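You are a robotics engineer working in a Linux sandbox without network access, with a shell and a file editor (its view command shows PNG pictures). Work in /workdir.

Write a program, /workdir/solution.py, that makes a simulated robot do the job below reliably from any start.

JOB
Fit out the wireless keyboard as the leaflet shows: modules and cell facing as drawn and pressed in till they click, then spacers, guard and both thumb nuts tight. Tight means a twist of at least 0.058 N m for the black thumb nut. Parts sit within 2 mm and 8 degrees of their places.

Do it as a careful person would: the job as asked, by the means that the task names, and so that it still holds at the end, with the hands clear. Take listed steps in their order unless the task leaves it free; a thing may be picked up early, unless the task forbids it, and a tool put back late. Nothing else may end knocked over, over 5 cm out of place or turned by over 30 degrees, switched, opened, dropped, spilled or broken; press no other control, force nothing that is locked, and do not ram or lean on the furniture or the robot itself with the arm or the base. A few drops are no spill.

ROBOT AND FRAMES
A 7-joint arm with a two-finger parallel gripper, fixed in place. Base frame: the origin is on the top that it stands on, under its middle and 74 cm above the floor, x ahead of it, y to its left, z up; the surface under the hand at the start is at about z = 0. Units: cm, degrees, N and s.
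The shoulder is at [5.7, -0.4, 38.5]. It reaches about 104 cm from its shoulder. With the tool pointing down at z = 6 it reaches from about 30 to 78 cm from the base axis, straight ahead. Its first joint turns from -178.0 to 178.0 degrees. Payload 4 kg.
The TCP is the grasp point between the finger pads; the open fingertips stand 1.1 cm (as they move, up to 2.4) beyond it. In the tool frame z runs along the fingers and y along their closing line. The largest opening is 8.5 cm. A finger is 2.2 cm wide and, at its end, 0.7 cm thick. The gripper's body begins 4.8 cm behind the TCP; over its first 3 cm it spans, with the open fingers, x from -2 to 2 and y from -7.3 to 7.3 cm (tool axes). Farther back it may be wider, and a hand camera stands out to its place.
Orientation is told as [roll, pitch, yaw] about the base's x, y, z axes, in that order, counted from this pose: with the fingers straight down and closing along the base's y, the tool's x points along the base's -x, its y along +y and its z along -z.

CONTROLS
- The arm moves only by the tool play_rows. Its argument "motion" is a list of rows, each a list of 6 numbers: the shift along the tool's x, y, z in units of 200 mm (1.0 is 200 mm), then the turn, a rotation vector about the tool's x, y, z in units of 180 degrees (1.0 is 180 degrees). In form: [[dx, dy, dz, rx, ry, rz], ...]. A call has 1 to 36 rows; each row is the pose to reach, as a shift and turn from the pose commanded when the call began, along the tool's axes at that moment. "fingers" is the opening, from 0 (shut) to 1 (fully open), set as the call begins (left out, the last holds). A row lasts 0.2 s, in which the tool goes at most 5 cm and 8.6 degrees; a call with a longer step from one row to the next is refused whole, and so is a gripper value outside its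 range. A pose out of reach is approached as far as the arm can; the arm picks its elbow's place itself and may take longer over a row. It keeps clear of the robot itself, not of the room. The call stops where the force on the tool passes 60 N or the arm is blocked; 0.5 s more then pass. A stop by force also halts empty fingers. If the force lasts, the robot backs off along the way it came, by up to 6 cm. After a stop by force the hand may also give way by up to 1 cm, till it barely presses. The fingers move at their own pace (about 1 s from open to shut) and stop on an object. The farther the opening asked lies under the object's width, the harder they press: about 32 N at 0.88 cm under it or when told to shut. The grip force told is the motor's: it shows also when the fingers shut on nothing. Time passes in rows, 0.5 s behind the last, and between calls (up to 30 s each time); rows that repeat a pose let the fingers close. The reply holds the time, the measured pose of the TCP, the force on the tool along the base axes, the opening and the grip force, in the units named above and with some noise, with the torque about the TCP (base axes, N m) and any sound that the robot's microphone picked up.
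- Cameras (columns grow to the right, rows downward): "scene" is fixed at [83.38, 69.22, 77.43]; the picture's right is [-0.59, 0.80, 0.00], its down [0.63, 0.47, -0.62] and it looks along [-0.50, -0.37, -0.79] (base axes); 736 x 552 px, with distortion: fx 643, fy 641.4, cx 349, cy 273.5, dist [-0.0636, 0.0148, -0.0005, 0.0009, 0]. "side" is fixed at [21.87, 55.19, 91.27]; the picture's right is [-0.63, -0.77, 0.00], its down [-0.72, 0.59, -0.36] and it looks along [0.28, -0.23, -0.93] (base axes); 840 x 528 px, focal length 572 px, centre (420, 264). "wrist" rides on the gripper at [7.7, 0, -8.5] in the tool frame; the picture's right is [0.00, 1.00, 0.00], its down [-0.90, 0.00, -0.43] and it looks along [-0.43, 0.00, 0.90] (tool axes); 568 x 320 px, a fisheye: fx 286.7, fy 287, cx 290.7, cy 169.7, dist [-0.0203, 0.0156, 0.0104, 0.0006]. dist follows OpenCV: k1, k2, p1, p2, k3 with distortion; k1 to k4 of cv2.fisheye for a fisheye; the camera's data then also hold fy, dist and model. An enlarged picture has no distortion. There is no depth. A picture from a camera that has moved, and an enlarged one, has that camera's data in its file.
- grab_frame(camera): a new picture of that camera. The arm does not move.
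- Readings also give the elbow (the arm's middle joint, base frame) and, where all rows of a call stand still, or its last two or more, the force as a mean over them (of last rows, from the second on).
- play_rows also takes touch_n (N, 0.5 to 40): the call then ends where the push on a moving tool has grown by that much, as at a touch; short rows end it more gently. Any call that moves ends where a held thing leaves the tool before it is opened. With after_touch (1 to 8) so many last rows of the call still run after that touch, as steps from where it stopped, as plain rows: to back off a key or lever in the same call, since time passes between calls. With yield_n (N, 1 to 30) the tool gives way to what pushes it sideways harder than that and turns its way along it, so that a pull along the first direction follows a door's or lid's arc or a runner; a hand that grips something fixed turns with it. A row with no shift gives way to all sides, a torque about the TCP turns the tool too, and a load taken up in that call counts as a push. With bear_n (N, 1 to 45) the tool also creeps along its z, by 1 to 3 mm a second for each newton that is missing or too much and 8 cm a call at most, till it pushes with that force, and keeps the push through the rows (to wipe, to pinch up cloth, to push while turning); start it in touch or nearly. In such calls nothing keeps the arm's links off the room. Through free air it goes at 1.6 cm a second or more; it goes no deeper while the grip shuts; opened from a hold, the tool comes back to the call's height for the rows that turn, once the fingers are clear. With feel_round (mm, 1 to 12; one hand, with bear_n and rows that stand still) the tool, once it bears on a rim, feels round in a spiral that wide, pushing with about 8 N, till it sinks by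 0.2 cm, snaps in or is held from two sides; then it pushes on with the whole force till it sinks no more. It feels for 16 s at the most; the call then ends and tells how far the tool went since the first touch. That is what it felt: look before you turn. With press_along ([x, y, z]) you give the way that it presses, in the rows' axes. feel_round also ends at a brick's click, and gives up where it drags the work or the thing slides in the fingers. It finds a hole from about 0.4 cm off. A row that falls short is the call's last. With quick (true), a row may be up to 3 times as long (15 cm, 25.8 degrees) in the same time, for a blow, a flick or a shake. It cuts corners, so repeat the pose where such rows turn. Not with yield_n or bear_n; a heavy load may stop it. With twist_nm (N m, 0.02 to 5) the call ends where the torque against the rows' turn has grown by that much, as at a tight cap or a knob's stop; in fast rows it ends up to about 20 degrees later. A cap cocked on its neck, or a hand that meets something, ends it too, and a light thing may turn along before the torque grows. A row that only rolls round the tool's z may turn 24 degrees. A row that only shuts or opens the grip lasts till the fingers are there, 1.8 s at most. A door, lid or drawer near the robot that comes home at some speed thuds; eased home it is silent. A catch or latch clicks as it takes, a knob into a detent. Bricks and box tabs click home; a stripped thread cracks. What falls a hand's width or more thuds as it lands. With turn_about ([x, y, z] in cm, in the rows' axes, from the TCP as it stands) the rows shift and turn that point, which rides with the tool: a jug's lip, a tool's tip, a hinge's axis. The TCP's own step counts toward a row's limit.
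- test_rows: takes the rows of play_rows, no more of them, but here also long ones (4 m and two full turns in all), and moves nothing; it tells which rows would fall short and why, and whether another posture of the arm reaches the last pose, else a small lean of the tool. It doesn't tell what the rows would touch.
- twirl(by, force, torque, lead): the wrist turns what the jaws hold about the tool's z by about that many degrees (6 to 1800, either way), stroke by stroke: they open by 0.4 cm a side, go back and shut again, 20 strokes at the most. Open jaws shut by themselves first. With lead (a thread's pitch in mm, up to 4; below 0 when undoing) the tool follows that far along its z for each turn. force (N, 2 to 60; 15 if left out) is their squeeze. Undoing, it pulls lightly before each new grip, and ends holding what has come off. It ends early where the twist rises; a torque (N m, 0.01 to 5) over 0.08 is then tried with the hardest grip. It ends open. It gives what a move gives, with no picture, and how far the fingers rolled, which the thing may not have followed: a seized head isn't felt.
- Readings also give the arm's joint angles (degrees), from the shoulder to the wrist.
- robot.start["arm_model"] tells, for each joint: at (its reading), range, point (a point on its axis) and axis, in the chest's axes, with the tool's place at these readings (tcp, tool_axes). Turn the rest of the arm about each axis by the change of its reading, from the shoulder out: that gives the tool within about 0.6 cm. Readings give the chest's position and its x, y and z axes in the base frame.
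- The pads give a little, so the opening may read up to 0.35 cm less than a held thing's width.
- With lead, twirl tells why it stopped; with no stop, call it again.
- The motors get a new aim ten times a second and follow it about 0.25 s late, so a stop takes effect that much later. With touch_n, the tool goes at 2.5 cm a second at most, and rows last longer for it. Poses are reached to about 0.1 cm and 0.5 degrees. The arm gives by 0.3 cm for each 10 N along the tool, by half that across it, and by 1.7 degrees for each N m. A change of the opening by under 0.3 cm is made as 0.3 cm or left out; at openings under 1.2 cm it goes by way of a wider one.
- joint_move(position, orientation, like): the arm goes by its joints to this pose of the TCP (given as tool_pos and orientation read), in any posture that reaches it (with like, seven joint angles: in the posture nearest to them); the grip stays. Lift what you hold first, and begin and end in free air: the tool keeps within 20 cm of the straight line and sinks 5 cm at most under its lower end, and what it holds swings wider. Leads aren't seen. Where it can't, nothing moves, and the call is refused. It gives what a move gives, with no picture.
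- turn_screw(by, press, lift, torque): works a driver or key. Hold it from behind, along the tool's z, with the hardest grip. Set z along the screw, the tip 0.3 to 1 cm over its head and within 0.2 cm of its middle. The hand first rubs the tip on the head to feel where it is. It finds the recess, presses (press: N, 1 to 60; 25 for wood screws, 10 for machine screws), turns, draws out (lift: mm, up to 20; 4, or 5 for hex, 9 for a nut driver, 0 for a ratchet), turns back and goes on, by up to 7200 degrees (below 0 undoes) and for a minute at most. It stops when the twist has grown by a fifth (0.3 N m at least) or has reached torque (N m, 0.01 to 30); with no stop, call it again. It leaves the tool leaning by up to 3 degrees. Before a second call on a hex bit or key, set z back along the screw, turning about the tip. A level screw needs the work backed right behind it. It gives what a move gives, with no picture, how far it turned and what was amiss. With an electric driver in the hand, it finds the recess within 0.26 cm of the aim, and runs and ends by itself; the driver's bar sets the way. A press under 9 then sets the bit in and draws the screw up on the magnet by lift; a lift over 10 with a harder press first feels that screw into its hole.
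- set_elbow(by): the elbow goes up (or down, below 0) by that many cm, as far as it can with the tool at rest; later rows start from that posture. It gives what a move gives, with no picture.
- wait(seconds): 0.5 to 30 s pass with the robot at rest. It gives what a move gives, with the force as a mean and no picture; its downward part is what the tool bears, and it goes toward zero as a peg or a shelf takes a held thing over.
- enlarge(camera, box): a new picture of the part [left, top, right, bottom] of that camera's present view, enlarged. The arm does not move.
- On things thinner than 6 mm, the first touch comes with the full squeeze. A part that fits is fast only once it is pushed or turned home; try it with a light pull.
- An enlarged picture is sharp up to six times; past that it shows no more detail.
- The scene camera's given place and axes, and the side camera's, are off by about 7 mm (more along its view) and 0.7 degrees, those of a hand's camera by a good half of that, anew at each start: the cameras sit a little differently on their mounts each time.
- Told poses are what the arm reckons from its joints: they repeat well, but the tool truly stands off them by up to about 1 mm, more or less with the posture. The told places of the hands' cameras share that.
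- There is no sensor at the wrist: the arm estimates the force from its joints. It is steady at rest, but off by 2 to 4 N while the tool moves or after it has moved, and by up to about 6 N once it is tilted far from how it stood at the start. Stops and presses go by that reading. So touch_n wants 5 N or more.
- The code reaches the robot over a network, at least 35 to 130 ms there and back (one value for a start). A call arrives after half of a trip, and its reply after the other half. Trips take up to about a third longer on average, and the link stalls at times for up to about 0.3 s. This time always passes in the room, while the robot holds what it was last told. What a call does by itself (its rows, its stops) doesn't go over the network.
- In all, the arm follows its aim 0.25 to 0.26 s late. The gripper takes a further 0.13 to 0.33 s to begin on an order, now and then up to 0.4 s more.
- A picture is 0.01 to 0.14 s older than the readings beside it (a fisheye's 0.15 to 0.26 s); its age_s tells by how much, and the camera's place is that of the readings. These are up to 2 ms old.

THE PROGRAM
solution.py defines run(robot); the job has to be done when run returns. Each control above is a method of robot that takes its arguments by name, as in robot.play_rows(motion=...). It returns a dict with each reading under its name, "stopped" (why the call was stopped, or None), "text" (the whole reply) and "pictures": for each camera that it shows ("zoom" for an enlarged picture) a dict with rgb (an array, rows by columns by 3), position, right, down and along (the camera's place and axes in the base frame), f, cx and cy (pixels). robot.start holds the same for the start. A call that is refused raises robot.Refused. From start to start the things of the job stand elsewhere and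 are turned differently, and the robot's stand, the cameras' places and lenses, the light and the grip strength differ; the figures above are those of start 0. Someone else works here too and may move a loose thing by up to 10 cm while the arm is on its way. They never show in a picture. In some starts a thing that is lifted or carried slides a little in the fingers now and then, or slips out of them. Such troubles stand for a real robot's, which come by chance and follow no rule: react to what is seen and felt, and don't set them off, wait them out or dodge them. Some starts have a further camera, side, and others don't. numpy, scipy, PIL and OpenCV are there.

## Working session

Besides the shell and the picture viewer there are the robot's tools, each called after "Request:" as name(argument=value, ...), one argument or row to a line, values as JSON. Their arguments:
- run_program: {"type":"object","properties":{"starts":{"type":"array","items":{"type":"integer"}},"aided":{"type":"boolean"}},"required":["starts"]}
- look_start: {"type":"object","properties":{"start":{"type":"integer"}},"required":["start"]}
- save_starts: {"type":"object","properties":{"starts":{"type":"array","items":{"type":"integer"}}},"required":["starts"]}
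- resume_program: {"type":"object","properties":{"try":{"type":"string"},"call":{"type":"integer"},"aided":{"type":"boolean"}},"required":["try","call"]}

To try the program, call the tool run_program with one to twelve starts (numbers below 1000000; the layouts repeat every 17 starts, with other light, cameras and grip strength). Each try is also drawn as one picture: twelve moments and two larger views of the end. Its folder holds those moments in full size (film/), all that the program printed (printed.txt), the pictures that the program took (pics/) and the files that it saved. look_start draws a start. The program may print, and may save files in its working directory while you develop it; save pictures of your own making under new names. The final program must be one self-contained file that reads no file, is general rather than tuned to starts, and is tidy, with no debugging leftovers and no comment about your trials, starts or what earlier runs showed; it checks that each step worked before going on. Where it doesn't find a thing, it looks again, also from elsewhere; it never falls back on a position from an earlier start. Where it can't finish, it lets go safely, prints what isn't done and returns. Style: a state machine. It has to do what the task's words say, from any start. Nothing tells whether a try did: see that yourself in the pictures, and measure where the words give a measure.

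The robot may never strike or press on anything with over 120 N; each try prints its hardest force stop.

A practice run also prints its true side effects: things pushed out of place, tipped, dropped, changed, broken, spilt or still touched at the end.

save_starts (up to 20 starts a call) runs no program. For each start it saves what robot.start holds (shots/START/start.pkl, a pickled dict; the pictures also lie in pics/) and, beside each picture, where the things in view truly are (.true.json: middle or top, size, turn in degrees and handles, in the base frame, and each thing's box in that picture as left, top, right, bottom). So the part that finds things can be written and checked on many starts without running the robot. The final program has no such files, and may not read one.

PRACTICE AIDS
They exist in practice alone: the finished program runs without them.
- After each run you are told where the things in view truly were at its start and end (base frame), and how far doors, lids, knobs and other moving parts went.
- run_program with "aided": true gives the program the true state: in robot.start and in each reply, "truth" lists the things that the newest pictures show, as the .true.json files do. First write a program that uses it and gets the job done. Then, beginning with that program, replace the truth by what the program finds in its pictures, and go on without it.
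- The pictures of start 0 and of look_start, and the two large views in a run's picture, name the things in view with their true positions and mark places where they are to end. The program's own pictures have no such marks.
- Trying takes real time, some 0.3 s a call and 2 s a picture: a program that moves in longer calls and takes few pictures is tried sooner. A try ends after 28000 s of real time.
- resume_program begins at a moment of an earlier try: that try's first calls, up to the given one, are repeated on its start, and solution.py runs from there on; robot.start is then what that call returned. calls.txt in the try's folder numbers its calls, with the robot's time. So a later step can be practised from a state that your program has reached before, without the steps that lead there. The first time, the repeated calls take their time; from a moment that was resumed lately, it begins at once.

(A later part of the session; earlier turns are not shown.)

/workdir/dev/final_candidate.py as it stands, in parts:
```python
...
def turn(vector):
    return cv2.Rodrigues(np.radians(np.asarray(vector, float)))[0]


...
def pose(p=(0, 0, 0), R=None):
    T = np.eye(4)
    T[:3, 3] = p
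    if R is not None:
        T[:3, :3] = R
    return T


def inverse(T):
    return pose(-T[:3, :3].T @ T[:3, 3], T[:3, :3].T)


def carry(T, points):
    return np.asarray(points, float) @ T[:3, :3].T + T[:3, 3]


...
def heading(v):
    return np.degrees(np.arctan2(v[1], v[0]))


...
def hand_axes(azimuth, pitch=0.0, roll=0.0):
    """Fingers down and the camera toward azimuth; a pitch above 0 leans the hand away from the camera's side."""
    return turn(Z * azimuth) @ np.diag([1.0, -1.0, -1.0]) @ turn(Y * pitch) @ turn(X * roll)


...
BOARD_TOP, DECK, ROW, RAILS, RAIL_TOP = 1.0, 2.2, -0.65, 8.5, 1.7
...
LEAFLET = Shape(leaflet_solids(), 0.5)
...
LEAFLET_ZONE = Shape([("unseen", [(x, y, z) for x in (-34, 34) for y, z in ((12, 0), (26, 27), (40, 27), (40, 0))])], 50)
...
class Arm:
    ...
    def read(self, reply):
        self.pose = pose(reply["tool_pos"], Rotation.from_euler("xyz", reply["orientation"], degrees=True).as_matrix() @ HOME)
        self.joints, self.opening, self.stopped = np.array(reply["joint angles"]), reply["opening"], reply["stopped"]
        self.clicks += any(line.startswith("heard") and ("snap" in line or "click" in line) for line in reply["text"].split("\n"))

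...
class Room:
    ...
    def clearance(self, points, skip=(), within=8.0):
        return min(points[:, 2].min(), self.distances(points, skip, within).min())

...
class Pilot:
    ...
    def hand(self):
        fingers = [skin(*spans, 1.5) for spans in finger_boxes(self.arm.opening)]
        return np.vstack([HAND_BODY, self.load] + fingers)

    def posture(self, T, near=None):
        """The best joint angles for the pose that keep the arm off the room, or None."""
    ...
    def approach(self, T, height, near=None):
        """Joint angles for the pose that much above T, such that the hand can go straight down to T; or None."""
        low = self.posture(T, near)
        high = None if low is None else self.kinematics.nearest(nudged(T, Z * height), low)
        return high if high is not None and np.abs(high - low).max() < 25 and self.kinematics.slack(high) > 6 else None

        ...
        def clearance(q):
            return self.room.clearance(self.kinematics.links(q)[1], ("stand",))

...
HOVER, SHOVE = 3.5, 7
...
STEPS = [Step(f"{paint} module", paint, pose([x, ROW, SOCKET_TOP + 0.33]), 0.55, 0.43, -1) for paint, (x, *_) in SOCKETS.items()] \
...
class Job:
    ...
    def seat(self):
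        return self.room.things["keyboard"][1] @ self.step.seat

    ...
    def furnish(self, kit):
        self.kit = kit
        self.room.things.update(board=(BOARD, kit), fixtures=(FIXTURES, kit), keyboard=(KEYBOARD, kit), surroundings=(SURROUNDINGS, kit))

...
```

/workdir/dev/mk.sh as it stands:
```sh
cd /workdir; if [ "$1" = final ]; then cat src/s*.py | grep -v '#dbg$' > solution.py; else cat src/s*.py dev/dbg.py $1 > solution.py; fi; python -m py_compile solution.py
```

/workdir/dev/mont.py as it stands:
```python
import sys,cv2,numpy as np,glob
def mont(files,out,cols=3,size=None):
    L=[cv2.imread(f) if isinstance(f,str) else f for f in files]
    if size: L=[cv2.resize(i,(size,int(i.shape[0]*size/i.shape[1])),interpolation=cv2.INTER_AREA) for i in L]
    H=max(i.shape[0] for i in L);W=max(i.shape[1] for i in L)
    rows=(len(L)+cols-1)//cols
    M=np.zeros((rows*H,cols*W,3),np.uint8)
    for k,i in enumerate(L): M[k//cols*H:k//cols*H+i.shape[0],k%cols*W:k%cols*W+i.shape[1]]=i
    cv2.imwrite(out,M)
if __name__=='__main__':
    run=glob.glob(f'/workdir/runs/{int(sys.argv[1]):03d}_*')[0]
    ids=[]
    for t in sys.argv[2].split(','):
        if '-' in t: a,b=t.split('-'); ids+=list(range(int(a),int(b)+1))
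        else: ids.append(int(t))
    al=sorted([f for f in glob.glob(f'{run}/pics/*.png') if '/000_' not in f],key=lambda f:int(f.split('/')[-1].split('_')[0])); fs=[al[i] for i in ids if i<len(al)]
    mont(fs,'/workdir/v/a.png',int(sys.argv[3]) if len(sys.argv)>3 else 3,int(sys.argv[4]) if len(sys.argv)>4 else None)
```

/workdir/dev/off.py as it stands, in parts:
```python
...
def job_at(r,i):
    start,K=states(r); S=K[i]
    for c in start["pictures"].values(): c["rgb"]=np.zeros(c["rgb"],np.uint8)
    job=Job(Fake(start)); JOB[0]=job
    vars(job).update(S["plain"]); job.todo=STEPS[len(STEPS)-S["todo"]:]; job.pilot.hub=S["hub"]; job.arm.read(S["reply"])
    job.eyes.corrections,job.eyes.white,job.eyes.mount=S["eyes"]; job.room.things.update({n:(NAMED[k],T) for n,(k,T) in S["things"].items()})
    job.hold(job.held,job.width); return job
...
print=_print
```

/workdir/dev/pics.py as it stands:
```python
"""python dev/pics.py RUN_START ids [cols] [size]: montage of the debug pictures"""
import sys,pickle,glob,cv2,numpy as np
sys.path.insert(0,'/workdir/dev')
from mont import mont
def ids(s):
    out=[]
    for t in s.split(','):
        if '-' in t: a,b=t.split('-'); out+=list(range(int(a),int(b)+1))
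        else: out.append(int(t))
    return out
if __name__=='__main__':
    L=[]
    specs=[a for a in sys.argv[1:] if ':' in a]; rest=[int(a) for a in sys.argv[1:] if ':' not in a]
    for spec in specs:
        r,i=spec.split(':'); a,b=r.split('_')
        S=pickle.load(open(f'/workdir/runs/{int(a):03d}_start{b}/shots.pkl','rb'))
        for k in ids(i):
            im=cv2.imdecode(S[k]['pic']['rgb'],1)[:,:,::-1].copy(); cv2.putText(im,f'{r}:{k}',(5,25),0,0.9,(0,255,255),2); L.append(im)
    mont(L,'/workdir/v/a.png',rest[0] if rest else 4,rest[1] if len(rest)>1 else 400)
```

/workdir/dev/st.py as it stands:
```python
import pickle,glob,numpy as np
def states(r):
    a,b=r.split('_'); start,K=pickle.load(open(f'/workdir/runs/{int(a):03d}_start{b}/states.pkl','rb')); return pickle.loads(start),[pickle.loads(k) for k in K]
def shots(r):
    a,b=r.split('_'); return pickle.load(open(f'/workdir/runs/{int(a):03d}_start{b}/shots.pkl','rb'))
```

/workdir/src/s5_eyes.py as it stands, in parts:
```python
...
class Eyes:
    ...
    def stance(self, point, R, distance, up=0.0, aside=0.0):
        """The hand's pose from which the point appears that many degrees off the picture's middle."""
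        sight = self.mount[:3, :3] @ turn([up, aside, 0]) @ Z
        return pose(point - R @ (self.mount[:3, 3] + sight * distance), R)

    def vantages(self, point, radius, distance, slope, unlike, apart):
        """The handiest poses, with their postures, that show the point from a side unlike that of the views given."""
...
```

```bash
cd /workdir; cat > dev/stands.py <<'E'
exec(open('/workdir/dev/off.py').read())
part=int(sys.argv[1])
job=job_at('74_254',1); q0=job_at('74_254',0).arm.joints; T0=job_at('74_254',0).arm.pose
cases=[]
for x,y,h in itertools.product((-50,-45,-35,35,45,50),(23.2,38.2),(0,-45,-90,-135,180)):
    kit=inverse(pose([x,y,0],turn(Z*h)))
    if abs(heading(kit[:3,3]))<62: cases.append((x,y,h,kit))
for x,y,h,kit in cases[part::2]:
    job.room.things={k:v for k,v in job.room.things.items() if k in('stand','post')}
    job.furnish(kit); job.room.things['leaflet']=LEAFLET_ZONE,kit
    P,Ey,room=job.pilot,job.eyes,job.room
    above=kit@pose([0,-4,28],hand_axes(-90)); hub=P.posture(above); P.hub=hub
    out=f"robot {x:3d},{y:.0f},{h:4d} kit {kit[0,3]:.0f},{kit[1,3]:.0f} yaw {heading(kit[:3,0]):.0f} hub {hub is not None}"
    if hub is None: print(out); continue
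    job.arm.joints=hub; job.arm.pose=above; job.arm.opening=8.5
    yaw=heading(kit[:3,0]); middle=carry(kit,[0,ROW,DECK]); ok=''
    for az,p,d in [(-90,0,30)]+[(a,p,21) for a,p in ((-90,-22),(-30,0),(30,0),(90,0),(150,0),(180,-20),(-150,0),(-90,45))]:
        T=Ey.stance(middle,hand_axes(yaw+az,p),d,6); q=P.posture(T,hub)
        ok+='x' if q is not None and room.clearance(carry(T,P.hand()))>=2 else '.'
    foot=carry(kit,[0,19,5]); n=0
    for d,p,az in itertools.product((45,40,35),(-22,-12),(-90,-110,-70)):
        T=Ey.stance(foot,hand_axes(yaw+az,p),d); n+= P.posture(T,hub) is not None and room.clearance(carry(T,P.hand()))>2
    room.things['leaflet']=LEAFLET,kit@pose([0,17,0])
    seats=''
    for s in STEPS:
        seats+=str(sum(P.approach(kit@pose(s.seat[:3,3]+Z*2,hand_axes(a)),HOVER+1,hub) is not None for a in (-90,0,90,180)))
    spots=''
    for sx,sy in itertools.product((-30,-22,-14,14,22,30),(-13,0,13)):
        pt=carry(kit,[sx,sy,1.5]); v=len(Ey.vantages(pt,4.2,19,(26,46),[],65))
        g=sum(P.approach(pose(pt+Z*2,hand_axes(a)),HOVER,hub) is not None for a in (0,180))
        spots+='#' if v and g else 'v' if v else 'g' if g else '.'
    print(out,'cal',ok,'leaf',n,'seats',seats,'spots',spots,flush=True)
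E
(timeout 550 python dev/stands.py 0 > v/c1.txt 2>&1 &) ; timeout 550 python dev/stands.py 1 > v/c2.txt 2>&1; sleep 20; sort v/c1.txt v/c2.txt
```

```text
robot  35,23, -90 kit 23,-35 yaw 90 hub True cal xxxxxxxx. leaf 18 seats 444444444 spots ##########vv#vv#v.
robot  35,23, 180 kit 35,23 yaw -180 hub True cal xxxxxxxx. leaf 18 seats 444444444 spots ###########v#v.#v.
robot  35,23,-135 kit 41,-8 yaw 135 hub True cal xxxxxxxx. leaf 18 seats 444444444 spots ##########vv#vv#v.
robot  35,38, -90 kit 38,-35 yaw 90 hub True cal xxxxxxxx. leaf 18 seats 444444444 spots v#############v##v
robot  35,38, 180 kit 35,38 yaw -180 hub True cal xxxxxxxx. leaf 18 seats 444444444 spots v##v##########v##v
robot  35,38,-135 kit 52,2 yaw 135 hub True cal xxxxxxxx. leaf 18 seats 444444444 spots v##########v##v##v
robot  45,23, 180 kit 45,23 yaw -180 hub True cal xxxxxxxx. leaf 18 seats 444444444 spots vv#########v##v#vv
robot  45,23,-135 kit 48,-15 yaw 135 hub True cal xxxxxxxx. leaf 18 seats 444444444 spots vv#########v#vv#vv
robot  45,38, -90 kit 38,-45 yaw 90 hub True cal xxxxxxxx. leaf 17 seats 444444444 spots vvvvv#v##########v
robot  45,38, 180 kit 45,38 yaw -180 hub True cal xxxxxxxx. leaf 17 seats 444444444 spots vvvv##v##########v
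robot  45,38,-135 kit 59,-5 yaw 135 hub True cal xxxxxxxx. leaf 17 seats 444444444 spots vvvv#############v
robot  50,23, 180 kit 50,23 yaw -180 hub True cal xxxxxxxx. leaf 18 seats 444444444 spots vvvv##########v#vv
robot  50,23,-135 kit 52,-19 yaw 135 hub True cal xxxxxxxx. leaf 18 seats 444444444 spots vvvv##########v#vv
robot  50,38, -90 kit 38,-50 yaw 90 hub True cal xxxxxxxx. leaf 15 seats 444444444 spots vvvvvvv###########
robot  50,38, 180 kit 50,38 yaw -180 hub True cal xxxxxxxx. leaf 15 seats 444444444 spots vvvvv#v###########
robot  50,38,-135 kit 62,-8 yaw 135 hub True cal xxxxxxxx. leaf 16 seats 444444444 spots vvvvv#v##########v
robot -35,23,   0 kit 35,-23 yaw 0 hub True cal xxxxxxxx. leaf 18 seats 444444444 spots #v.#v.##v#########
robot -35,23, -45 kit 41,8 yaw 45 hub True cal xxxxxx.x. leaf 18 seats 444444444 spots #v.#vv#vv#########
robot -35,23, -90 kit 23,35 yaw 90 hub True cal xxxxxxxx. leaf 18 seats 444444444 spots #v.#v.##.#########
robot -35,38,   0 kit 35,-38 yaw 0 hub True cal xxxxxxxx. leaf 18 seats 444444444 spots ##v##v#########v##
robot -35,38, -45 kit 52,-2 yaw 45 hub True cal xxxxxxxx. leaf 18 seats 444444444 spots ##v##v##v######v##
robot -35,38, -90 kit 38,35 yaw 90 hub True cal xxxxxxxx. leaf 18 seats 444444444 spots ##v##v######v##vv#
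robot -45,23,   0 kit 45,-23 yaw 0 hub True cal xxxxxxxx. leaf 18 seats 444444444 spots #vv##v##v######vv#
robot -45,23, -45 kit 48,15 yaw 45 hub True cal xxxxxxxx. leaf 18 seats 444444444 spots #vv#vv##v######vv#
robot -45,38,   0 kit 45,-38 yaw 0 hub True cal xxxxxxxx. leaf 17 seats 444444444 spots ##v######v##v##vvv
robot -45,38, -45 kit 59,5 yaw 45 hub True cal xxxxxxxx. leaf 17 seats 444444444 spots ##v#########v##vvv
robot -45,38, -90 kit 38,45 yaw 90 hub True cal xxxxxxxx. leaf 17 seats 444444444 spots ##v######v##vv#vvv
robot -50,23,   0 kit 50,-23 yaw 0 hub True cal xxxxxxxx. leaf 18 seats 444444444 spots #vv##v######v##vvv
robot -50,23, -45 kit 52,19 yaw 45 hub True cal xxxxxxxx. leaf 18 seats 444444444 spots #vv##v######v##vvv
robot -50,38,   0 kit 50,-38 yaw 0 hub True cal xxxxxxxx. leaf 15 seats 444444444 spots #########v##vv#vvv
robot -50,38, -45 kit 62,8 yaw 45 hub True cal xxxxxxxx. leaf 16 seats 444444444 spots ##v######v##vv#vvv
robot -50,38, -90 kit 38,50 yaw 90 hub True cal xxxxxxxx. leaf 15 seats 444444444 spots #########v##vvvvvv
```

```bash
cd /workdir; sh dev/mk.sh final; python dev/lint.py; cp solution.py dev/final_candidate.py; cat dev/x_drops.py; cat dev/dsum.py | head -30; sh dev/mk.sh dev/x_drops.py
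```

```text
undefined set()
longest 151 lines 2040

_bring, _trace = Job.bring, Arm.trace
DROPPED=set()
def bring(self):
    if self.step.name in DROPPED: return _bring(self)
    dice=np.random.default_rng(int(abs(self.arm.joints.sum())*1000)); job=self
    def trace(arm,way):
        Arm.trace=_trace; DROPPED.add(job.step.name)
        length=np.cumsum([norm(gap(a,b)[:3]) for a,b in zip([arm.pose]+way,way)])
        k=max(1,min(len(way)-1,int(np.searchsorted(length,length[-1]-dice.uniform(0,min(13,length[-1]))))))
        arm.trace(way[:k]); note("DROP",job.step.name,carry(inverse(job.kit),(arm.pose@job.held)[:3,3]))
        arm.play([way[k-1],way[k-1]]+way[k:k+2],fingers=(job.width+0.6)/8.5); arm.fingers(job.shut)
        raise Setback("test drop")
    Arm.trace=trace
    try: return _bring(self)
    finally: Arm.trace=_trace
Job.bring=bring
import sys,glob,re
for d in sorted(glob.glob(f'/workdir/runs/{int(sys.argv[1]):03d}_*')):
    try: s=open(d+'/log.txt').read()
    except: print(d,'no log'); continue
    print('##',d.split('/')[-1],s.strip().split('\n')[-1],'snaps',s.count('heard: snap'),'FAULT'*('FAULT' in s))
    for part in re.split(r'(?=   == \[\d+\] call \d+ begin_step)',s)[1:]:
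        m=re.match(r'   == \[(\d+)\] call \d+ begin_step (.*) t=',part)
        bad=[l[3:70] for l in part.split('\n') if l.startswith('!! ') and 'test drop' not in l and 'heard' not in l and 'fitted out' not in l]
        picks=len(re.findall(r'\d+ pick ',part)); drop=re.search(r'DROP.*(\[.*?\])',part)
        if len(bad)>1 or picks>5: print(f'   [{m[1]}] {m[2]} picks {picks} drop {drop and drop[1]}:', '; '.join(f'{bad.count(b)}x {b}' for b in dict.fromkeys(bad)))
```

Request:
run_program(
  starts=[2,3,4,6,7,9,10,11],
  aided=true,
)

```text
start 2: the program ran to its end; ended at 2393 s after 1140 calls; force stops 0; side effects: none; picture: runs/075_start2/film.png
truly, at the start (base frame, cm): clear guard plate middle [49.3, 14.4, 1.9], turned 45.0 degrees; brass spacer middle [56.1, 28.6, 0.5], turned 21.0 degrees; brass spacer middle [80.4, 17.6, 2.0], turned 76.0 degrees; blue controller module middle [38.3, -6.3, 1.6], turned 161.0 degrees; red radio module middle [52.7, -13.8, 0.6], turned 138.0 degrees; purple display module middle [44.6, -6.9, 1.6], turned 55.0 degrees; green cell middle [45.8, -0.8, 1.7], turned -146.0 degrees; black thumb nut middle [67.2, 31.1, 1.7], turned -34.0 degrees; black thumb nut middle [69.8, 25.0, 1.7], turned -58.0 degrees; leaflet middle [37.0, 27.3, 13.3], turned 43.0 degrees; green kit board middle [55.3, 8.4, 1.0], turned 45.0 degrees; wireless keyboard middle [58.3, 5.4, 3.0], turned 45.0 degrees
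truly, at the end (base frame, cm): clear guard plate middle [55.7, 7.9, 4.3], turned 45.0 degrees; brass spacer middle [49.0, 1.3, 3.2], turned 165.0 degrees; brass spacer middle [62.3, 14.6, 3.2], turned 105.0 degrees; blue controller module middle [54.5, 6.8, 3.0], turned 45.0 degrees; red radio module middle [57.3, 9.6, 2.9], turned 45.0 degrees; purple display module middle [59.9, 12.2, 2.9], turned 45.0 degrees; green cell middle [51.5, 3.8, 3.1], turned 45.0 degrees; black thumb nut middle [62.3, 14.6, 5.1], turned 131.0 degrees; black thumb nut middle [49.0, 1.3, 5.1], turned -111.0 degrees; wireless keyboard middle [58.2, 5.4, 3.0], turned 45.0 degrees; green kit board middle [55.3, 8.4, 1.0], turned 45.0 degrees; leaflet middle [37.0, 27.3, 13.3], turned 43.0 degrees
bring: test drop
bring: stopped in row 19: the held thing left the tool; the commanded pose is now the measured one
bring: test drop
bring: test drop
pick: the cell is not where it was
bring: test drop
bring: test drop
bring: test drop
pick: stopped in row 6: the held thing left the tool; the commanded pose is now the measured one
bring: test drop
line_up: stopped in row 7: the held thing left the tool; the commanded pose is now the measured one
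bring: test drop
bring: test drop
The keyboard is fitted out.

start 3: the program ran to its end; ended at 2435 s after 1028 calls; force stops 0; side effects: none; picture: runs/075_start3/film.png
truly, at the start (base frame, cm): clear guard plate middle [45.0, 24.7, 1.9], turned 180.0 degrees; brass spacer middle [30.2, 43.6, 2.0], turned -84.0 degrees; brass spacer middle [32.7, 30.2, 2.0], turned 75.0 degrees; blue controller module middle [66.5, 43.7, 1.6], turned 13.0 degrees; red radio module middle [66.5, 26.6, 1.6], turned 127.0 degrees; purple display module middle [67.1, 34.2, 1.6], turned -102.0 degrees; green cell middle [60.1, 42.8, 1.7], turned -130.0 degrees; black thumb nut middle [24.4, 33.9, 1.7], turned -14.0 degrees; black thumb nut middle [20.9, 33.6, 1.7], turned 41.0 degrees; leaflet middle [51.7, 7.6, 13.3], turned -176.0 degrees
truly, at the end (base frame, cm): clear guard plate middle [45.0, 33.7, 4.3], turned 180.0 degrees; brass spacer middle [35.6, 33.8, 3.2], turned -59.0 degrees; brass spacer middle [54.5, 33.7, 3.2], turned 59.0 degrees; blue controller module middle [46.7, 33.7, 3.0], turned 180.0 degrees; red radio module middle [42.8, 33.8, 2.9], turned 180.0 degrees; purple display module middle [39.1, 33.8, 2.9], turned 180.0 degrees; green cell middle [50.9, 33.7, 3.1], turned 180.0 degrees; black thumb nut middle [35.7, 33.7, 5.1], turned -70.0 degrees; black thumb nut middle [54.5, 33.7, 5.1], turned -2.0 degrees; wireless keyboard middle [45.1, 37.3, 3.0], turned 180.0 degrees; green kit board middle [45.0, 33.2, 1.0], turned 180.0 degrees; leaflet middle [51.7, 7.6, 13.3], turned -176.0 degrees
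bring: test drop
pick: the red module is not where it was
bring: test drop
pick: the red module is caught
pick: the red module was not made out between the fingers
bring: test drop
bring: test drop
bring: test drop
bring: test drop
bring: test drop
bring: test drop
bring: test drop
The keyboard is fitted out.

start 4: the program ran to its end; ended at 2332 s after 1123 calls; force stops 0; side effects: none; picture: runs/075_start4/film.png
truly, at the start (base frame, cm): clear guard plate middle [49.3, 14.4, 1.9], turned 45.0 degrees; brass spacer middle [74.2, 18.0, 2.0], turned 69.0 degrees; brass spacer middle [67.3, 16.0, 2.0], turned -175.0 degrees; blue controller module middle [32.9, 1.1, 1.6], turned -7.0 degrees; red radio module middle [45.7, -13.9, 1.6], turned 49.0 degrees; purple display module middle [40.4, -19.8, 0.6], turned -98.0 degrees; green cell middle [46.6, -5.4, 1.7], turned -64.0 degrees; black thumb nut middle [75.5, 23.1, 1.7], turned -21.0 degrees; black thumb nut middle [71.1, 25.0, 1.7], turned 65.0 degrees; leaflet middle [45.5, 33.9, 13.3], turned 39.0 degrees
truly, at the end (base frame, cm): clear guard plate middle [55.7, 7.9, 4.3], turned 45.0 degrees; brass spacer middle [49.1, 1.3, 3.2], turned 45.0 degrees; brass spacer middle [62.3, 14.6, 3.2], turned -76.0 degrees; blue controller module middle [54.5, 6.8, 3.0], turned 45.0 degrees; red radio module middle [57.3, 9.6, 2.9], turned 45.0 degrees; purple display module middle [59.9, 12.2, 2.9], turned 45.0 degrees; green cell middle [51.6, 3.8, 3.1], turned 45.0 degrees; black thumb nut middle [49.0, 1.3, 5.1], turned -81.0 degrees; black thumb nut middle [62.3, 14.6, 5.1], turned -131.0 degrees; wireless keyboard middle [58.2, 5.4, 3.0], turned 45.0 degrees; green kit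 board middle [55.3, 8.4, 1.0], turned 45.0 degrees; leaflet middle [45.5, 34.0, 13.3], turned 39.0 degrees
bring: test drop
bring: test drop
bring: test drop
bring: test drop
bring: test drop
bring: test drop
bring: test drop
bring: test drop
bring: test drop
The keyboard is fitted out.

start 6: the program ran to its end; ended at 2502 s after 1246 calls; force stops 0; side effects: none; picture: runs/075_start6/film.png
truly, at the start (base frame, cm): clear guard plate middle [29.7, 40.0, 1.9], turned 90.0 degrees; brass spacer middle [37.4, 58.0, 2.0], turned -144.0 degrees; brass spacer middle [26.0, 64.3, 1.0], turned -140.0 degrees; blue controller module middle [47.6, 18.2, 1.6], turned 38.0 degrees; red radio module middle [34.7, 25.1, 1.6], turned 151.0 degrees; purple display module middle [26.9, 22.1, 1.6], turned 53.0 degrees; green cell middle [42.2, 22.5, 1.7], turned 90.0 degrees; black thumb nut middle [34.2, 53.1, 1.7], turned -143.0 degrees; black thumb nut middle [30.2, 59.7, 1.7], turned 63.0 degrees
truly, at the end (base frame, cm): clear guard plate middle [38.8, 40.1, 4.3], turned 90.0 degrees; brass spacer middle [38.8, 30.7, 3.2], turned 30.0 degrees; brass spacer middle [38.8, 49.4, 3.2], turned 149.0 degrees; blue controller module middle [38.8, 38.5, 3.0], turned 90.0 degrees; red radio module middle [38.8, 42.4, 2.9], turned 90.0 degrees; purple display module middle [38.8, 46.1, 2.9], turned 90.0 degrees; green cell middle [38.8, 34.3, 3.1], turned 90.0 degrees; black thumb nut middle [38.8, 49.5, 5.1], turned -135.0 degrees; black thumb nut middle [38.8, 30.7, 5.1], turned 44.0 degrees; wireless keyboard middle [42.4, 40.0, 3.0], turned 90.0 degrees; green kit board middle [38.2, 40.0, 1.0], turned 90.0 degrees; leaflet middle [11.5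, 42.4, 13.3], turned 86.0 degrees
bring: test drop
bring: test drop
bring: test drop
pick: the purple module was not made out between the fingers
bring: stopped in row 7: the held thing left the tool; the commanded pose is now the measured one
bring: test drop
bring: test drop
pick: the left spacer has left the fingers
bring: test drop
pick: the fingers did not close on the right spacer as planned
pick: stopped in row 6: the held thing left the tool; the commanded pose is now the measured one
bring: test drop
bring: test drop
bring: test drop
The keyboard is fitted out.

start 7: the program ran to its end; ended at 2348 s after 1034 calls; force stops 0; side effects: none; picture: runs/075_start7/film.png
truly, at the start (base frame, cm): clear guard plate middle [24.7, 45.0, 1.9], turned 90.0 degrees; brass spacer middle [43.0, 61.8, 2.0], turned -100.0 degrees; brass spacer middle [45.6, 70.0, 1.0], turned -52.0 degrees; blue controller module middle [19.2, 29.9, 0.5], turned 170.0 degrees; red radio module middle [43.2, 25.3, 1.6], turned 80.0 degrees; purple display module middle [26.9, 31.1, 1.6], turned -166.0 degrees; green cell middle [42.0, 29.8, 1.7], turned -86.0 degrees; black thumb nut middle [20.2, 67.9, 0.8], turned -90.0 degrees; black thumb nut middle [23.2, 62.1, 1.7], turned -14.0 degrees; wireless keyboard middle [37.4, 45.0, 3.0], turned 90.0 degrees; green kit board middle [33.2, 45.0, 1.0], turned 90.0 degrees
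truly, at the end (base frame, cm): clear guard plate middle [33.9, 45.0, 4.3], turned 90.0 degrees; brass spacer middle [33.8, 54.4, 3.2], turned -150.0 degrees; brass spacer middle [33.8, 35.6, 3.2], turned -30.0 degrees; blue controller module middle [33.8, 43.4, 3.0], turned 90.0 degrees; red radio module middle [33.8, 47.3, 2.9], turned 90.0 degrees; purple display module middle [33.9, 51.0, 2.9], turned 90.0 degrees; green cell middle [33.8, 39.2, 3.1], turned 90.0 degrees; black thumb nut middle [33.8, 35.6, 5.1], turned 106.0 degrees; black thumb nut middle [33.8, 54.4, 5.1], turned -62.0 degrees; wireless keyboard middle [37.4, 45.0, 3.0], turned 90.0 degrees; green kit board middle [33.2, 45.0, 1.0], turned 90.0 degrees; leaflet middle [7.3, 48.2, 13.3], turned 92.0 degrees
bring: test drop
bring: test drop
bring: test drop
pick: there is no room to grip the purple module
bring: test drop
bring: test drop
bring: test drop
bring: test drop
lay_down: play_rows was refused: row 1 steps farther than a row can; nothing moved
bring: test drop
bring: test drop
The keyboard is fitted out.

start 9: the program ran to its end; ended at 2634 s after 1177 calls; force stops 0; side effects: none; picture: runs/075_start9/film.png
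truly, at the start (base frame, cm): clear guard plate middle [45.0, 24.7, 1.9], turned 180.0 degrees; brass spacer middle [21.2, 28.2, 2.0], turned 138.0 degrees; brass spacer middle [32.4, 34.0, 2.0], turned -135.0 degrees; blue controller module middle [63.7, 22.0, 1.6], turned 62.0 degrees; red radio module middle [68.7, 30.3, 1.7], turned -44.0 degrees; purple display module middle [68.6, 47.4, 0.6], turned 89.0 degrees; green cell middle [60.8, 36.3, 1.7], turned 123.0 degrees; black thumb nut middle [24.0, 22.5, 1.7], turned 122.0 degrees; black thumb nut middle [29.0, 38.0, 1.7], turned 105.0 degrees; leaflet middle [52.8, 6.6, 13.3], turned -180.0 degrees; green kit board middle [45.0, 33.2, 1.0], turned 180.0 degrees; wireless keyboard middle [45.0, 37.4, 3.0], turned 180.0 degrees
truly, at the end (base frame, cm): clear guard plate middle [45.0, 33.9, 4.3], turned -180.0 degrees; brass spacer middle [35.6, 33.9, 3.2], turned 121.0 degrees; brass spacer middle [54.4, 33.9, 3.2], turned 120.0 degrees; blue controller module middle [46.6, 33.8, 3.0], turned 180.0 degrees; red radio module middle [42.7, 33.8, 2.9], turned 180.0 degrees; purple display module middle [39.0, 33.9, 2.9], turned 180.0 degrees; green cell middle [50.8, 33.8, 3.1], turned -180.0 degrees; black thumb nut middle [35.6, 33.8, 5.1], turned 93.0 degrees; black thumb nut middle [54.4, 33.8, 5.1], turned 58.0 degrees; wireless keyboard middle [45.0, 37.4, 3.0], turned 180.0 degrees; green kit board middle [45.0, 33.2, 1.0], turned 180.0 degrees; leaflet middle [52.8, 6.6, 13.3], turned -180.0 degrees
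pick: the blue module is not where it was
bring: test drop
bring: test drop
bring: test drop
bring: test drop
pick: the fingers did not close on the cell as planned
pick: the fingers did not close on the cell as planned
bring: test drop
bring: test drop
bring: test drop
bring: test drop
bring: test drop
bring: stopped in row 4: the held thing left the tool; the commanded pose is now the measured one
The keyboard is fitted out.

start 10: the program ran to its end; ended at 2488 s after 1172 calls; force stops 0; side effects: none; picture: runs/075_start10/film.png
truly, at the start (base frame, cm): clear guard plate middle [49.3, 14.4, 1.9], turned 45.0 degrees; brass spacer middle [58.1, 24.1, 2.0], turned 107.0 degrees; brass spacer middle [65.0, 26.8, 2.0], turned 55.0 degrees; blue controller module middle [48.7, -19.0, 0.5], turned -85.0 degrees; red radio module middle [42.6, -8.2, 1.6], turned -145.0 degrees; purple display module middle [29.0, 2.4, 0.6], turned -34.0 degrees; green cell middle [51.1, -7.8, 1.7], turned 162.0 degrees; black thumb nut middle [62.0, 20.4, 1.7], turned -168.0 degrees; black thumb nut middle [71.9, 22.6, 1.7], turned 27.0 degrees; leaflet middle [34.8, 25.0, 13.3], turned 49.0 degrees; green kit board middle [55.3, 8.4, 1.0], turned 45.0 degrees; wireless keyboard middle [58.3, 5.4, 3.0], turned 45.0 degrees
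truly, at the end (base frame, cm): clear guard plate middle [55.7, 8.0, 4.3], turned 45.0 degrees; brass spacer middle [62.4, 14.6, 3.2], turned 104.0 degrees; brass spacer middle [49.0, 1.3, 3.2], turned 46.0 degrees; blue controller module middle [54.5, 6.8, 3.0], turned 45.0 degrees; red radio module middle [57.3, 9.6, 2.9], turned 45.0 degrees; purple display module middle [59.9, 12.2, 2.9], turned 45.0 degrees; green cell middle [51.6, 3.9, 3.1], turned 45.0 degrees; black thumb nut middle [62.3, 14.6, 5.1], turned -107.0 degrees; black thumb nut middle [49.0, 1.3, 5.1], turned 142.0 degrees; wireless keyboard middle [58.2, 5.4, 3.0], turned 45.0 degrees; green kit board middle [55.3, 8.4, 1.0], turned 45.0 degrees; leaflet middle [34.8, 25.0, 13.3], turned 49.0 degrees
bring: test drop
pick: the fingers did not close on the blue module as planned
bring: test drop
lay_down: stopped in row 6: the held thing left the tool; the commanded pose is now the measured one
bring: test drop
bring: test drop
bring: test drop
locate: the left spacer was not found
bring: test drop
bring: test drop
bring: test drop
bring: test drop
The keyboard is fitted out.

start 11: the program ran to its end; ended at 2385 s after 1135 calls; force stops 0; side effects: none; picture: runs/075_start11/film.png
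truly, at the start (base frame, cm): clear guard plate middle [45.7, 17.9, 1.9], turned 45.0 degrees; brass spacer middle [54.7, 29.7, 2.0], turned -49.0 degrees; brass spacer middle [57.8, 33.2, 2.0], turned -144.0 degrees; blue controller module middle [31.2, -4.6, 1.6], turned 11.0 degrees; red radio module middle [30.4, 5.4, 1.6], turned 77.0 degrees; purple display module middle [51.0, -8.0, 0.6], turned -87.0 degrees; green cell middle [39.5, 1.4, 1.7], turned 79.0 degrees; black thumb nut middle [59.0, 26.7, 1.7], turned 167.0 degrees; black thumb nut middle [60.2, 21.6, 1.7], turned -2.0 degrees; wireless keyboard middle [54.7, 8.9, 3.0], turned 45.0 degrees; green kit board middle [51.8, 11.9, 1.0], turned 45.0 degrees; leaflet middle [37.8, 36.0, 13.3], turned 44.0 degrees
truly, at the end (base frame, cm): clear guard plate middle [52.2, 11.5, 4.3], turned 45.0 degrees; brass spacer middle [58.7, 18.1, 3.2], turned -76.0 degrees; brass spacer middle [45.5, 4.8, 3.2], turned -135.0 degrees; blue controller module middle [51.0, 10.4, 3.0], turned 45.0 degrees; red radio module middle [53.8, 13.1, 2.9], turned 45.0 degrees; purple display module middle [56.4, 15.7, 2.9], turned 45.0 degrees; green cell middle [48.0, 7.4, 3.1], turned -135.0 degrees; black thumb nut middle [58.8, 18.1, 5.1], turned 125.0 degrees; black thumb nut middle [45.5, 4.8, 5.1], turned -30.0 degrees; wireless keyboard middle [54.7, 8.9, 3.0], turned 45.0 degrees; green kit board middle [51.8, 11.9, 1.0], turned 45.0 degrees; leaflet middle [37.8, 36.0, 13.3], turned 44.0 degrees
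bring: test drop
bring: test drop
pick: the fingers met something on the way down
bring: test drop
bring: stopped in row 10: the held thing left the tool; the commanded pose is now the measured one
bring: test drop
pick: the cell is not where it was
bring: test drop
pick: stopped in row 4: the held thing left the tool; the commanded pose is now the measured one
bring: test drop
bring: test drop
bring: test drop
bring: test drop
The keyboard is fitted out.
```

```bash
cd /workdir; python dev/dsum.py 75; grep -v "heard: snap" runs/075_start7/log.txt | grep -B14 -A8 'was refused' | cut -c1-170;  grep -v "heard: snap" runs/075_start7/log.txt | grep -B8 -A14 'no room to grip' | cut -c1-170; grep -v "heard: snap" runs/075_start10/log.txt | grep -B26 -A8 'was not found' | cut -c1-150; python - <<'E'
import cv2
im=cv2.imread('runs/075_start11/film.png'); cv2.imwrite('v/a.png',im[600:,640:])
E
grep -n "check cell" -A1 runs/075_start11/log.txt
```

```text
## 075_start10 !! The keyboard is fitted out. snaps 4 
   [3] blue module picks 8 drop [10.16  0.43  8.84]: 1x pick: the fingers did not close on the blue module as planned
   [54] purple module picks 6 drop [ 7.58 -0.41  8.76]: 1x lay_down: stopped in row 6: the held thing left the tool; the comma
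## 075_start11 !! The keyboard is fitted out. snaps 4 
   [3] blue module picks 6 drop [-8.6   0.29  8.75]: 
   [27] red module picks 6 drop [-1.26 -0.33  8.7 ]: 1x pick: the fingers met something on the way down
## 075_start2 !! The keyboard is fitted out. snaps 4 
   [125] guard picks 5 drop [-0.04  4.87  6.73]: 1x pick: stopped in row 6: the held thing left the tool; the commanded; 1x line_up: stopped in row 7: the held thing left the tool; the comman
## 075_start3 !! The keyboard is fitted out. snaps 4 
   [3] blue module picks 6 drop [-5.08 -0.2   8.81]: 
   [27] red module picks 5 drop [-3.18 -0.36  8.83]: 1x pick: the red module is not where it was; 1x pick: the red module is caught; 1x pick: the red module was not made out between the fingers
## 075_start4 !! The keyboard is fitted out. snaps 4 
## 075_start6 !! The keyboard is fitted out. snaps 4 
   [42] purple module picks 4 drop [-4.86  0.1   8.77]: 1x pick: the purple module was not made out between the fingers; 1x bring: stopped in row 7: the held thing left the tool; the commande
   [109] right spacer picks 6 drop [17.38  4.74  7.93]: 1x pick: the fingers did not close on the right spacer as planned; 1x pick: stopped in row 6: the held thing left the tool; the commanded
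## 075_start7 !! The keyboard is fitted out. snaps 4 
   [3] blue module picks 6 drop [-12.28   0.63   8.82]: 
## 075_start9 !! The keyboard is fitted out. snaps 4 
   [3] blue module picks 7 drop [-3.39 -0.42  8.86]: 1x pick: the blue module is not where it was
   [72] cell picks 6 drop [-3.78 -0.55  7.79]: 2x pick: the fingers did not close on the cell as planned
   held support 0.51 [ 0.08 -0.01 -0.12 -0.02  1.34 -0.38]
   == [138] call 853 lay_down left thumb nut t=1664
   lay work 4.0 then 2.09 lean 1 [14.5   7.    1.78] 12 (pic 172)
   held support 0.52 [ 0.   -0.    0.   -0.    0.52  0.12]
   touched 0.15
   == [139] call 861 locate left thumb nut t=1686 (pic 173) (pic 174)
   examine left thumb nut: credit 0.67 support 0.62 tilt 90 yaw 150 [26.08 59.36  1.81] 1
   == [140] call 867 pick left thumb nut t=1692
   grasp width 1.6 open 2.7 lean 55 work 1.0 cost 2.08 (pic 175)
   hover support 0.37 [-0.01 -0.01  0.23 -0.01  0.   -0.01]
   shut 1.57 43.6 (pic 176)
   held support 0.66 [-0.12 -0.07  0.03  0.1   0.18 -0.42]
   == [141] call 882 lay_down left thumb nut t=1720
   lay work 1.0 then 0.01 lean 35 [13.    8.    1.88] 1
!! lay_down: play_rows was refused: row 1 steps farther than a row can; nothing moved
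   == [142] call 885 recover left thumb nut t=1733
   == [143] call 886 lay_down left thumb nut t=1734
   lay work 1.0 then 0.00 lean 35 [13.    6.5   1.88] 1 (pic 177)
   held support 0.60 [-0.01  0.    0.02 -0.08 -0.14  0.13]
   == [144] call 894 locate left thumb nut t=1751 (pic 178) (pic 179)
   examine left thumb nut: credit 1.40 support 0.77 tilt 0 yaw -107 [26.69 58.08  1.9 ] 1
   == [145] call 903 pick left thumb nut t=1765
   grasp width 1.6 open 2.7 lean 0 work 0.0 cost 0.01 (pic 180)
   == [47] call 416 bring purple module t=810
   DROP purple module [-1.32 -0.1   8.8 ]
!! bring: test drop
   == [48] call 420 recover purple module t=820
   == [49] call 424 locate purple module t=826 (pic 86) (pic 87)
   examine purple module: credit -0.10 support 0.26 tilt 93 yaw -5 [33.03 47.    2.03] 2 (pic 88) (pic 89) (pic 90) (pic 91)
   examine purple module: credit 1.55 support 0.71 tilt 180 yaw -165 [36.63 48.49  2.52] 2
   == [50] call 442 pick purple module t=854
!! pick: there is no room to grip the purple module
   == [51] call 442 recover purple module t=854
   == [52] call 442 locate purple module t=854 (pic 92) (pic 93)
   examine purple module: credit 1.56 support 0.69 tilt 180 yaw 15 [36.65 48.46  2.52] 2
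   == [53] call 448 pick purple module t=889
   grasp width 4.0 open 5.1 lean 0 work 9.0 cost 9.63 (pic 94)
   hover support 0.85 [ 0.    0.02 -0.   -0.04  0.01 -0.03]
   shut 4.03 42.7 (pic 95)
   held support 0.75 [ 0.01  0.04 -0.01 -0.67  0.23 -0.21]
   == [54] call 461 lay_down purple module t=930
   lay work 6.0 then 4.23 lean 0 [-22.     0.5    1.32] 12 (pic 96)
   held support 0.80 [-0.01  0.    0.   -0.19 -0.57  0.03]
   == [55] call 469 locate purple module t=954 (pic 97) (pic 98)
   examine purple module: credit 3.90 support 0.77 tilt 180 yaw 15 [32.7  22.99  1.33] 2
   == [56] call 475 pick purple module t=960
   == [95] call 737 line_up cell t=1366 (pic 149)
   held support 0.73 [-0.   -0.01  0.01  0.   -0.06  0.01] (pic 150)
   held support 0.82 [ 0.18 -0.   -0.22  0.02  2.02 -0.01] (pic 151)
   keyboard support 0.88 [ 0.01 -0.01  0.01] [ 0.01 -0.05  0.01 -0.02  0.    0.07]
   == [96] call 745 set_down cell t=1373
   touch True landing 0.49 [ 0.08 -0.07  0.58 -0.26  0.23  0.03] (pic 152)
   stands support 0.57 [0.   0.01 0.02 0.51 0.49 0.16]
   == [97] call 751 press_home cell t=1382
   top 0.4
   bear 24 -0.0 [-4.6, 1.8, 23.9]
   eased 0.04 [-0.4, 1.6, 4.6]
   == [98] call 758 check cell t=1395 (pic 153)
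   stands support 0.72 [-0.02  0.06 -0.03  0.18  0.17  0.03]
   == [99] call 760 end_step cell t=1396
   == [100] call 760 begin_step left spacer t=1396
   == [101] call 760 pick left spacer t=1396
   grasp width 1.2 open 2.3 lean 0 work 0.0 cost 0.01 (pic 154)
   hover support 0.92 [-0.01 -0.01  0.01 -0.09  0.13  0.17]
   shut 1.04 29.1 (pic 155)
   held support 0.79 [ 0.09  0.02 -0.01 -0.3  -0.22 43.26]
   == [102] call 771 bring left spacer t=1414
   DROP left spacer [-1.55 -0.1   9.67]
!! bring: test drop
   == [103] call 775 recover left spacer t=1421
   == [104] call 779 locate left spacer t=1427 (pic 156) (pic 157)
   examine left spacer: credit -0.04 support 0.28 tilt 109 yaw -125 [51.85  3.65  2.41] 3 (pic 158) (pic 159) (pic 160) (pic 161) (pic 162) (pic 163) 
!! locate: the left spacer was not found
   == [105] call 852 recover left spacer t=1554
   == [106] call 852 locate left spacer t=1554 (pic 180) (pic 181)
   examine left spacer: credit -0.14 support 0.22 tilt 62 yaw -112 [51.37  4.3   2.89] 1 (pic 182) (pic 183) (pic 184) (pic 185)
   examine left spacer: credit 1.11 support 0.87 tilt 180 yaw 127 [54.21  6.94  4.24] 2
   == [107] call 870 pick left spacer t=1577
   grasp width 1.2 open 2.3 lean 0 work 0.0 cost 0.03 (pic 186)
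   hover support 0.88 [ 0.01  0.01  0.01 -0.25  0.08  0.52]
   shut 1.19 28.6
297:   == [98] call 737 check cell t=1365 (pic 148)
298-   stands support 0.72 [-0.07  0.07 -0.04  0.27  0.22 -0.09]
```

```bash
cd /workdir; python dev/pics.py 75_11:148 1 500; cp v/a.png v/b.png; python dev/pics.py 75_10:158,159,160,161,182,183 3 420; grep -B3 -A3 "^88[2-6] " runs/075_start7/trace.txt | cut -c1-220 | head -20; grep "examine left spacer: credit -0.04" runs/075_start10/log.txt
```

```text
880 t=1718.4 play_rows 6 [ 2.87 -0.   -2.    0.    0.    0.  ] {} -> [25.14, 57.86, 7.18] [-0.1, 55.2, -119.6] F[-1.9, -2.4, -0.5] M[0.63, -0.03, 0.03] o=1.57  
881 t=1719.5 wait 0  {'seconds': 0.5} -> [25.15, 57.88, 7.19] [-0.1, 55.2, -119.6] F[-1.8, -2.4, -0.6] M[0.64, -0.03, 0.04] o=1.57  
== [141] lay_down
884 t=1727.9 play_rows 24 [   0.24    0.63    0.34   76.07  -20.9  -105.2 ] {} -> [26.0, 57.93, 7.25] [0.0, 16.8, 8.6] F[-2.9, -2.0, 1.0] M[0.43, -0.49, -0.08] o=1.57  
885 t=1732.7 play_rows 24 [  -0.65   -0.06   -0.14   -6.01  -20.86 -129.94] {} -> [26.45, 57.92, 7.13] [0.0, -13.5, 109.5] F[-0.7, -1.8, -1.8] M[0.47, -0.04, -0.03] o=1.57  
== [142] recover
886 t=1734.5 wait 0  {'seconds': 1} -> [26.47, 57.92, 7.15] [0.0, -13.5, 109.4] F[-0.8, -1.6, -1.8] M[0.46, -0.06, -0.02] o=1.57  
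== [143] lay_down
888 t=1739.6 play_rows 16 [  1.11   1.19  -0.31  20.4  -20.13  45.3 ] {} -> [25.81, 56.43, 7.19] [0.0, -35.3, 60.0] F[-0.5, -1.7, 0.3] M[0.5, 0.09, 0.07] o=1.57  
889 t=1740.8 wait 0  {'seconds': 0.5} -> [25.78, 56.43, 7.18] [-0.1, -35.4, 60.1] F[-0.7, -1.7, 0.3] M[0.49, 0.08, 0.07] o=1.57  
   examine left spacer: credit -0.04 support 0.28 tilt 109 yaw -125 [51.85  3.65  2.41] 3 (pic 158) (pic 159) (pic 160) (pic 161) (pic 162) (pic 163) (pic 164) (pic 165) (pic 166) (pic 167) (pic 168) (pic 169) (pic 170) (pic 171) (pic 172) (pic 173) (pic 174) (pic 175) (pic 176) (pic 177) (pic 178) (pic 179)
```

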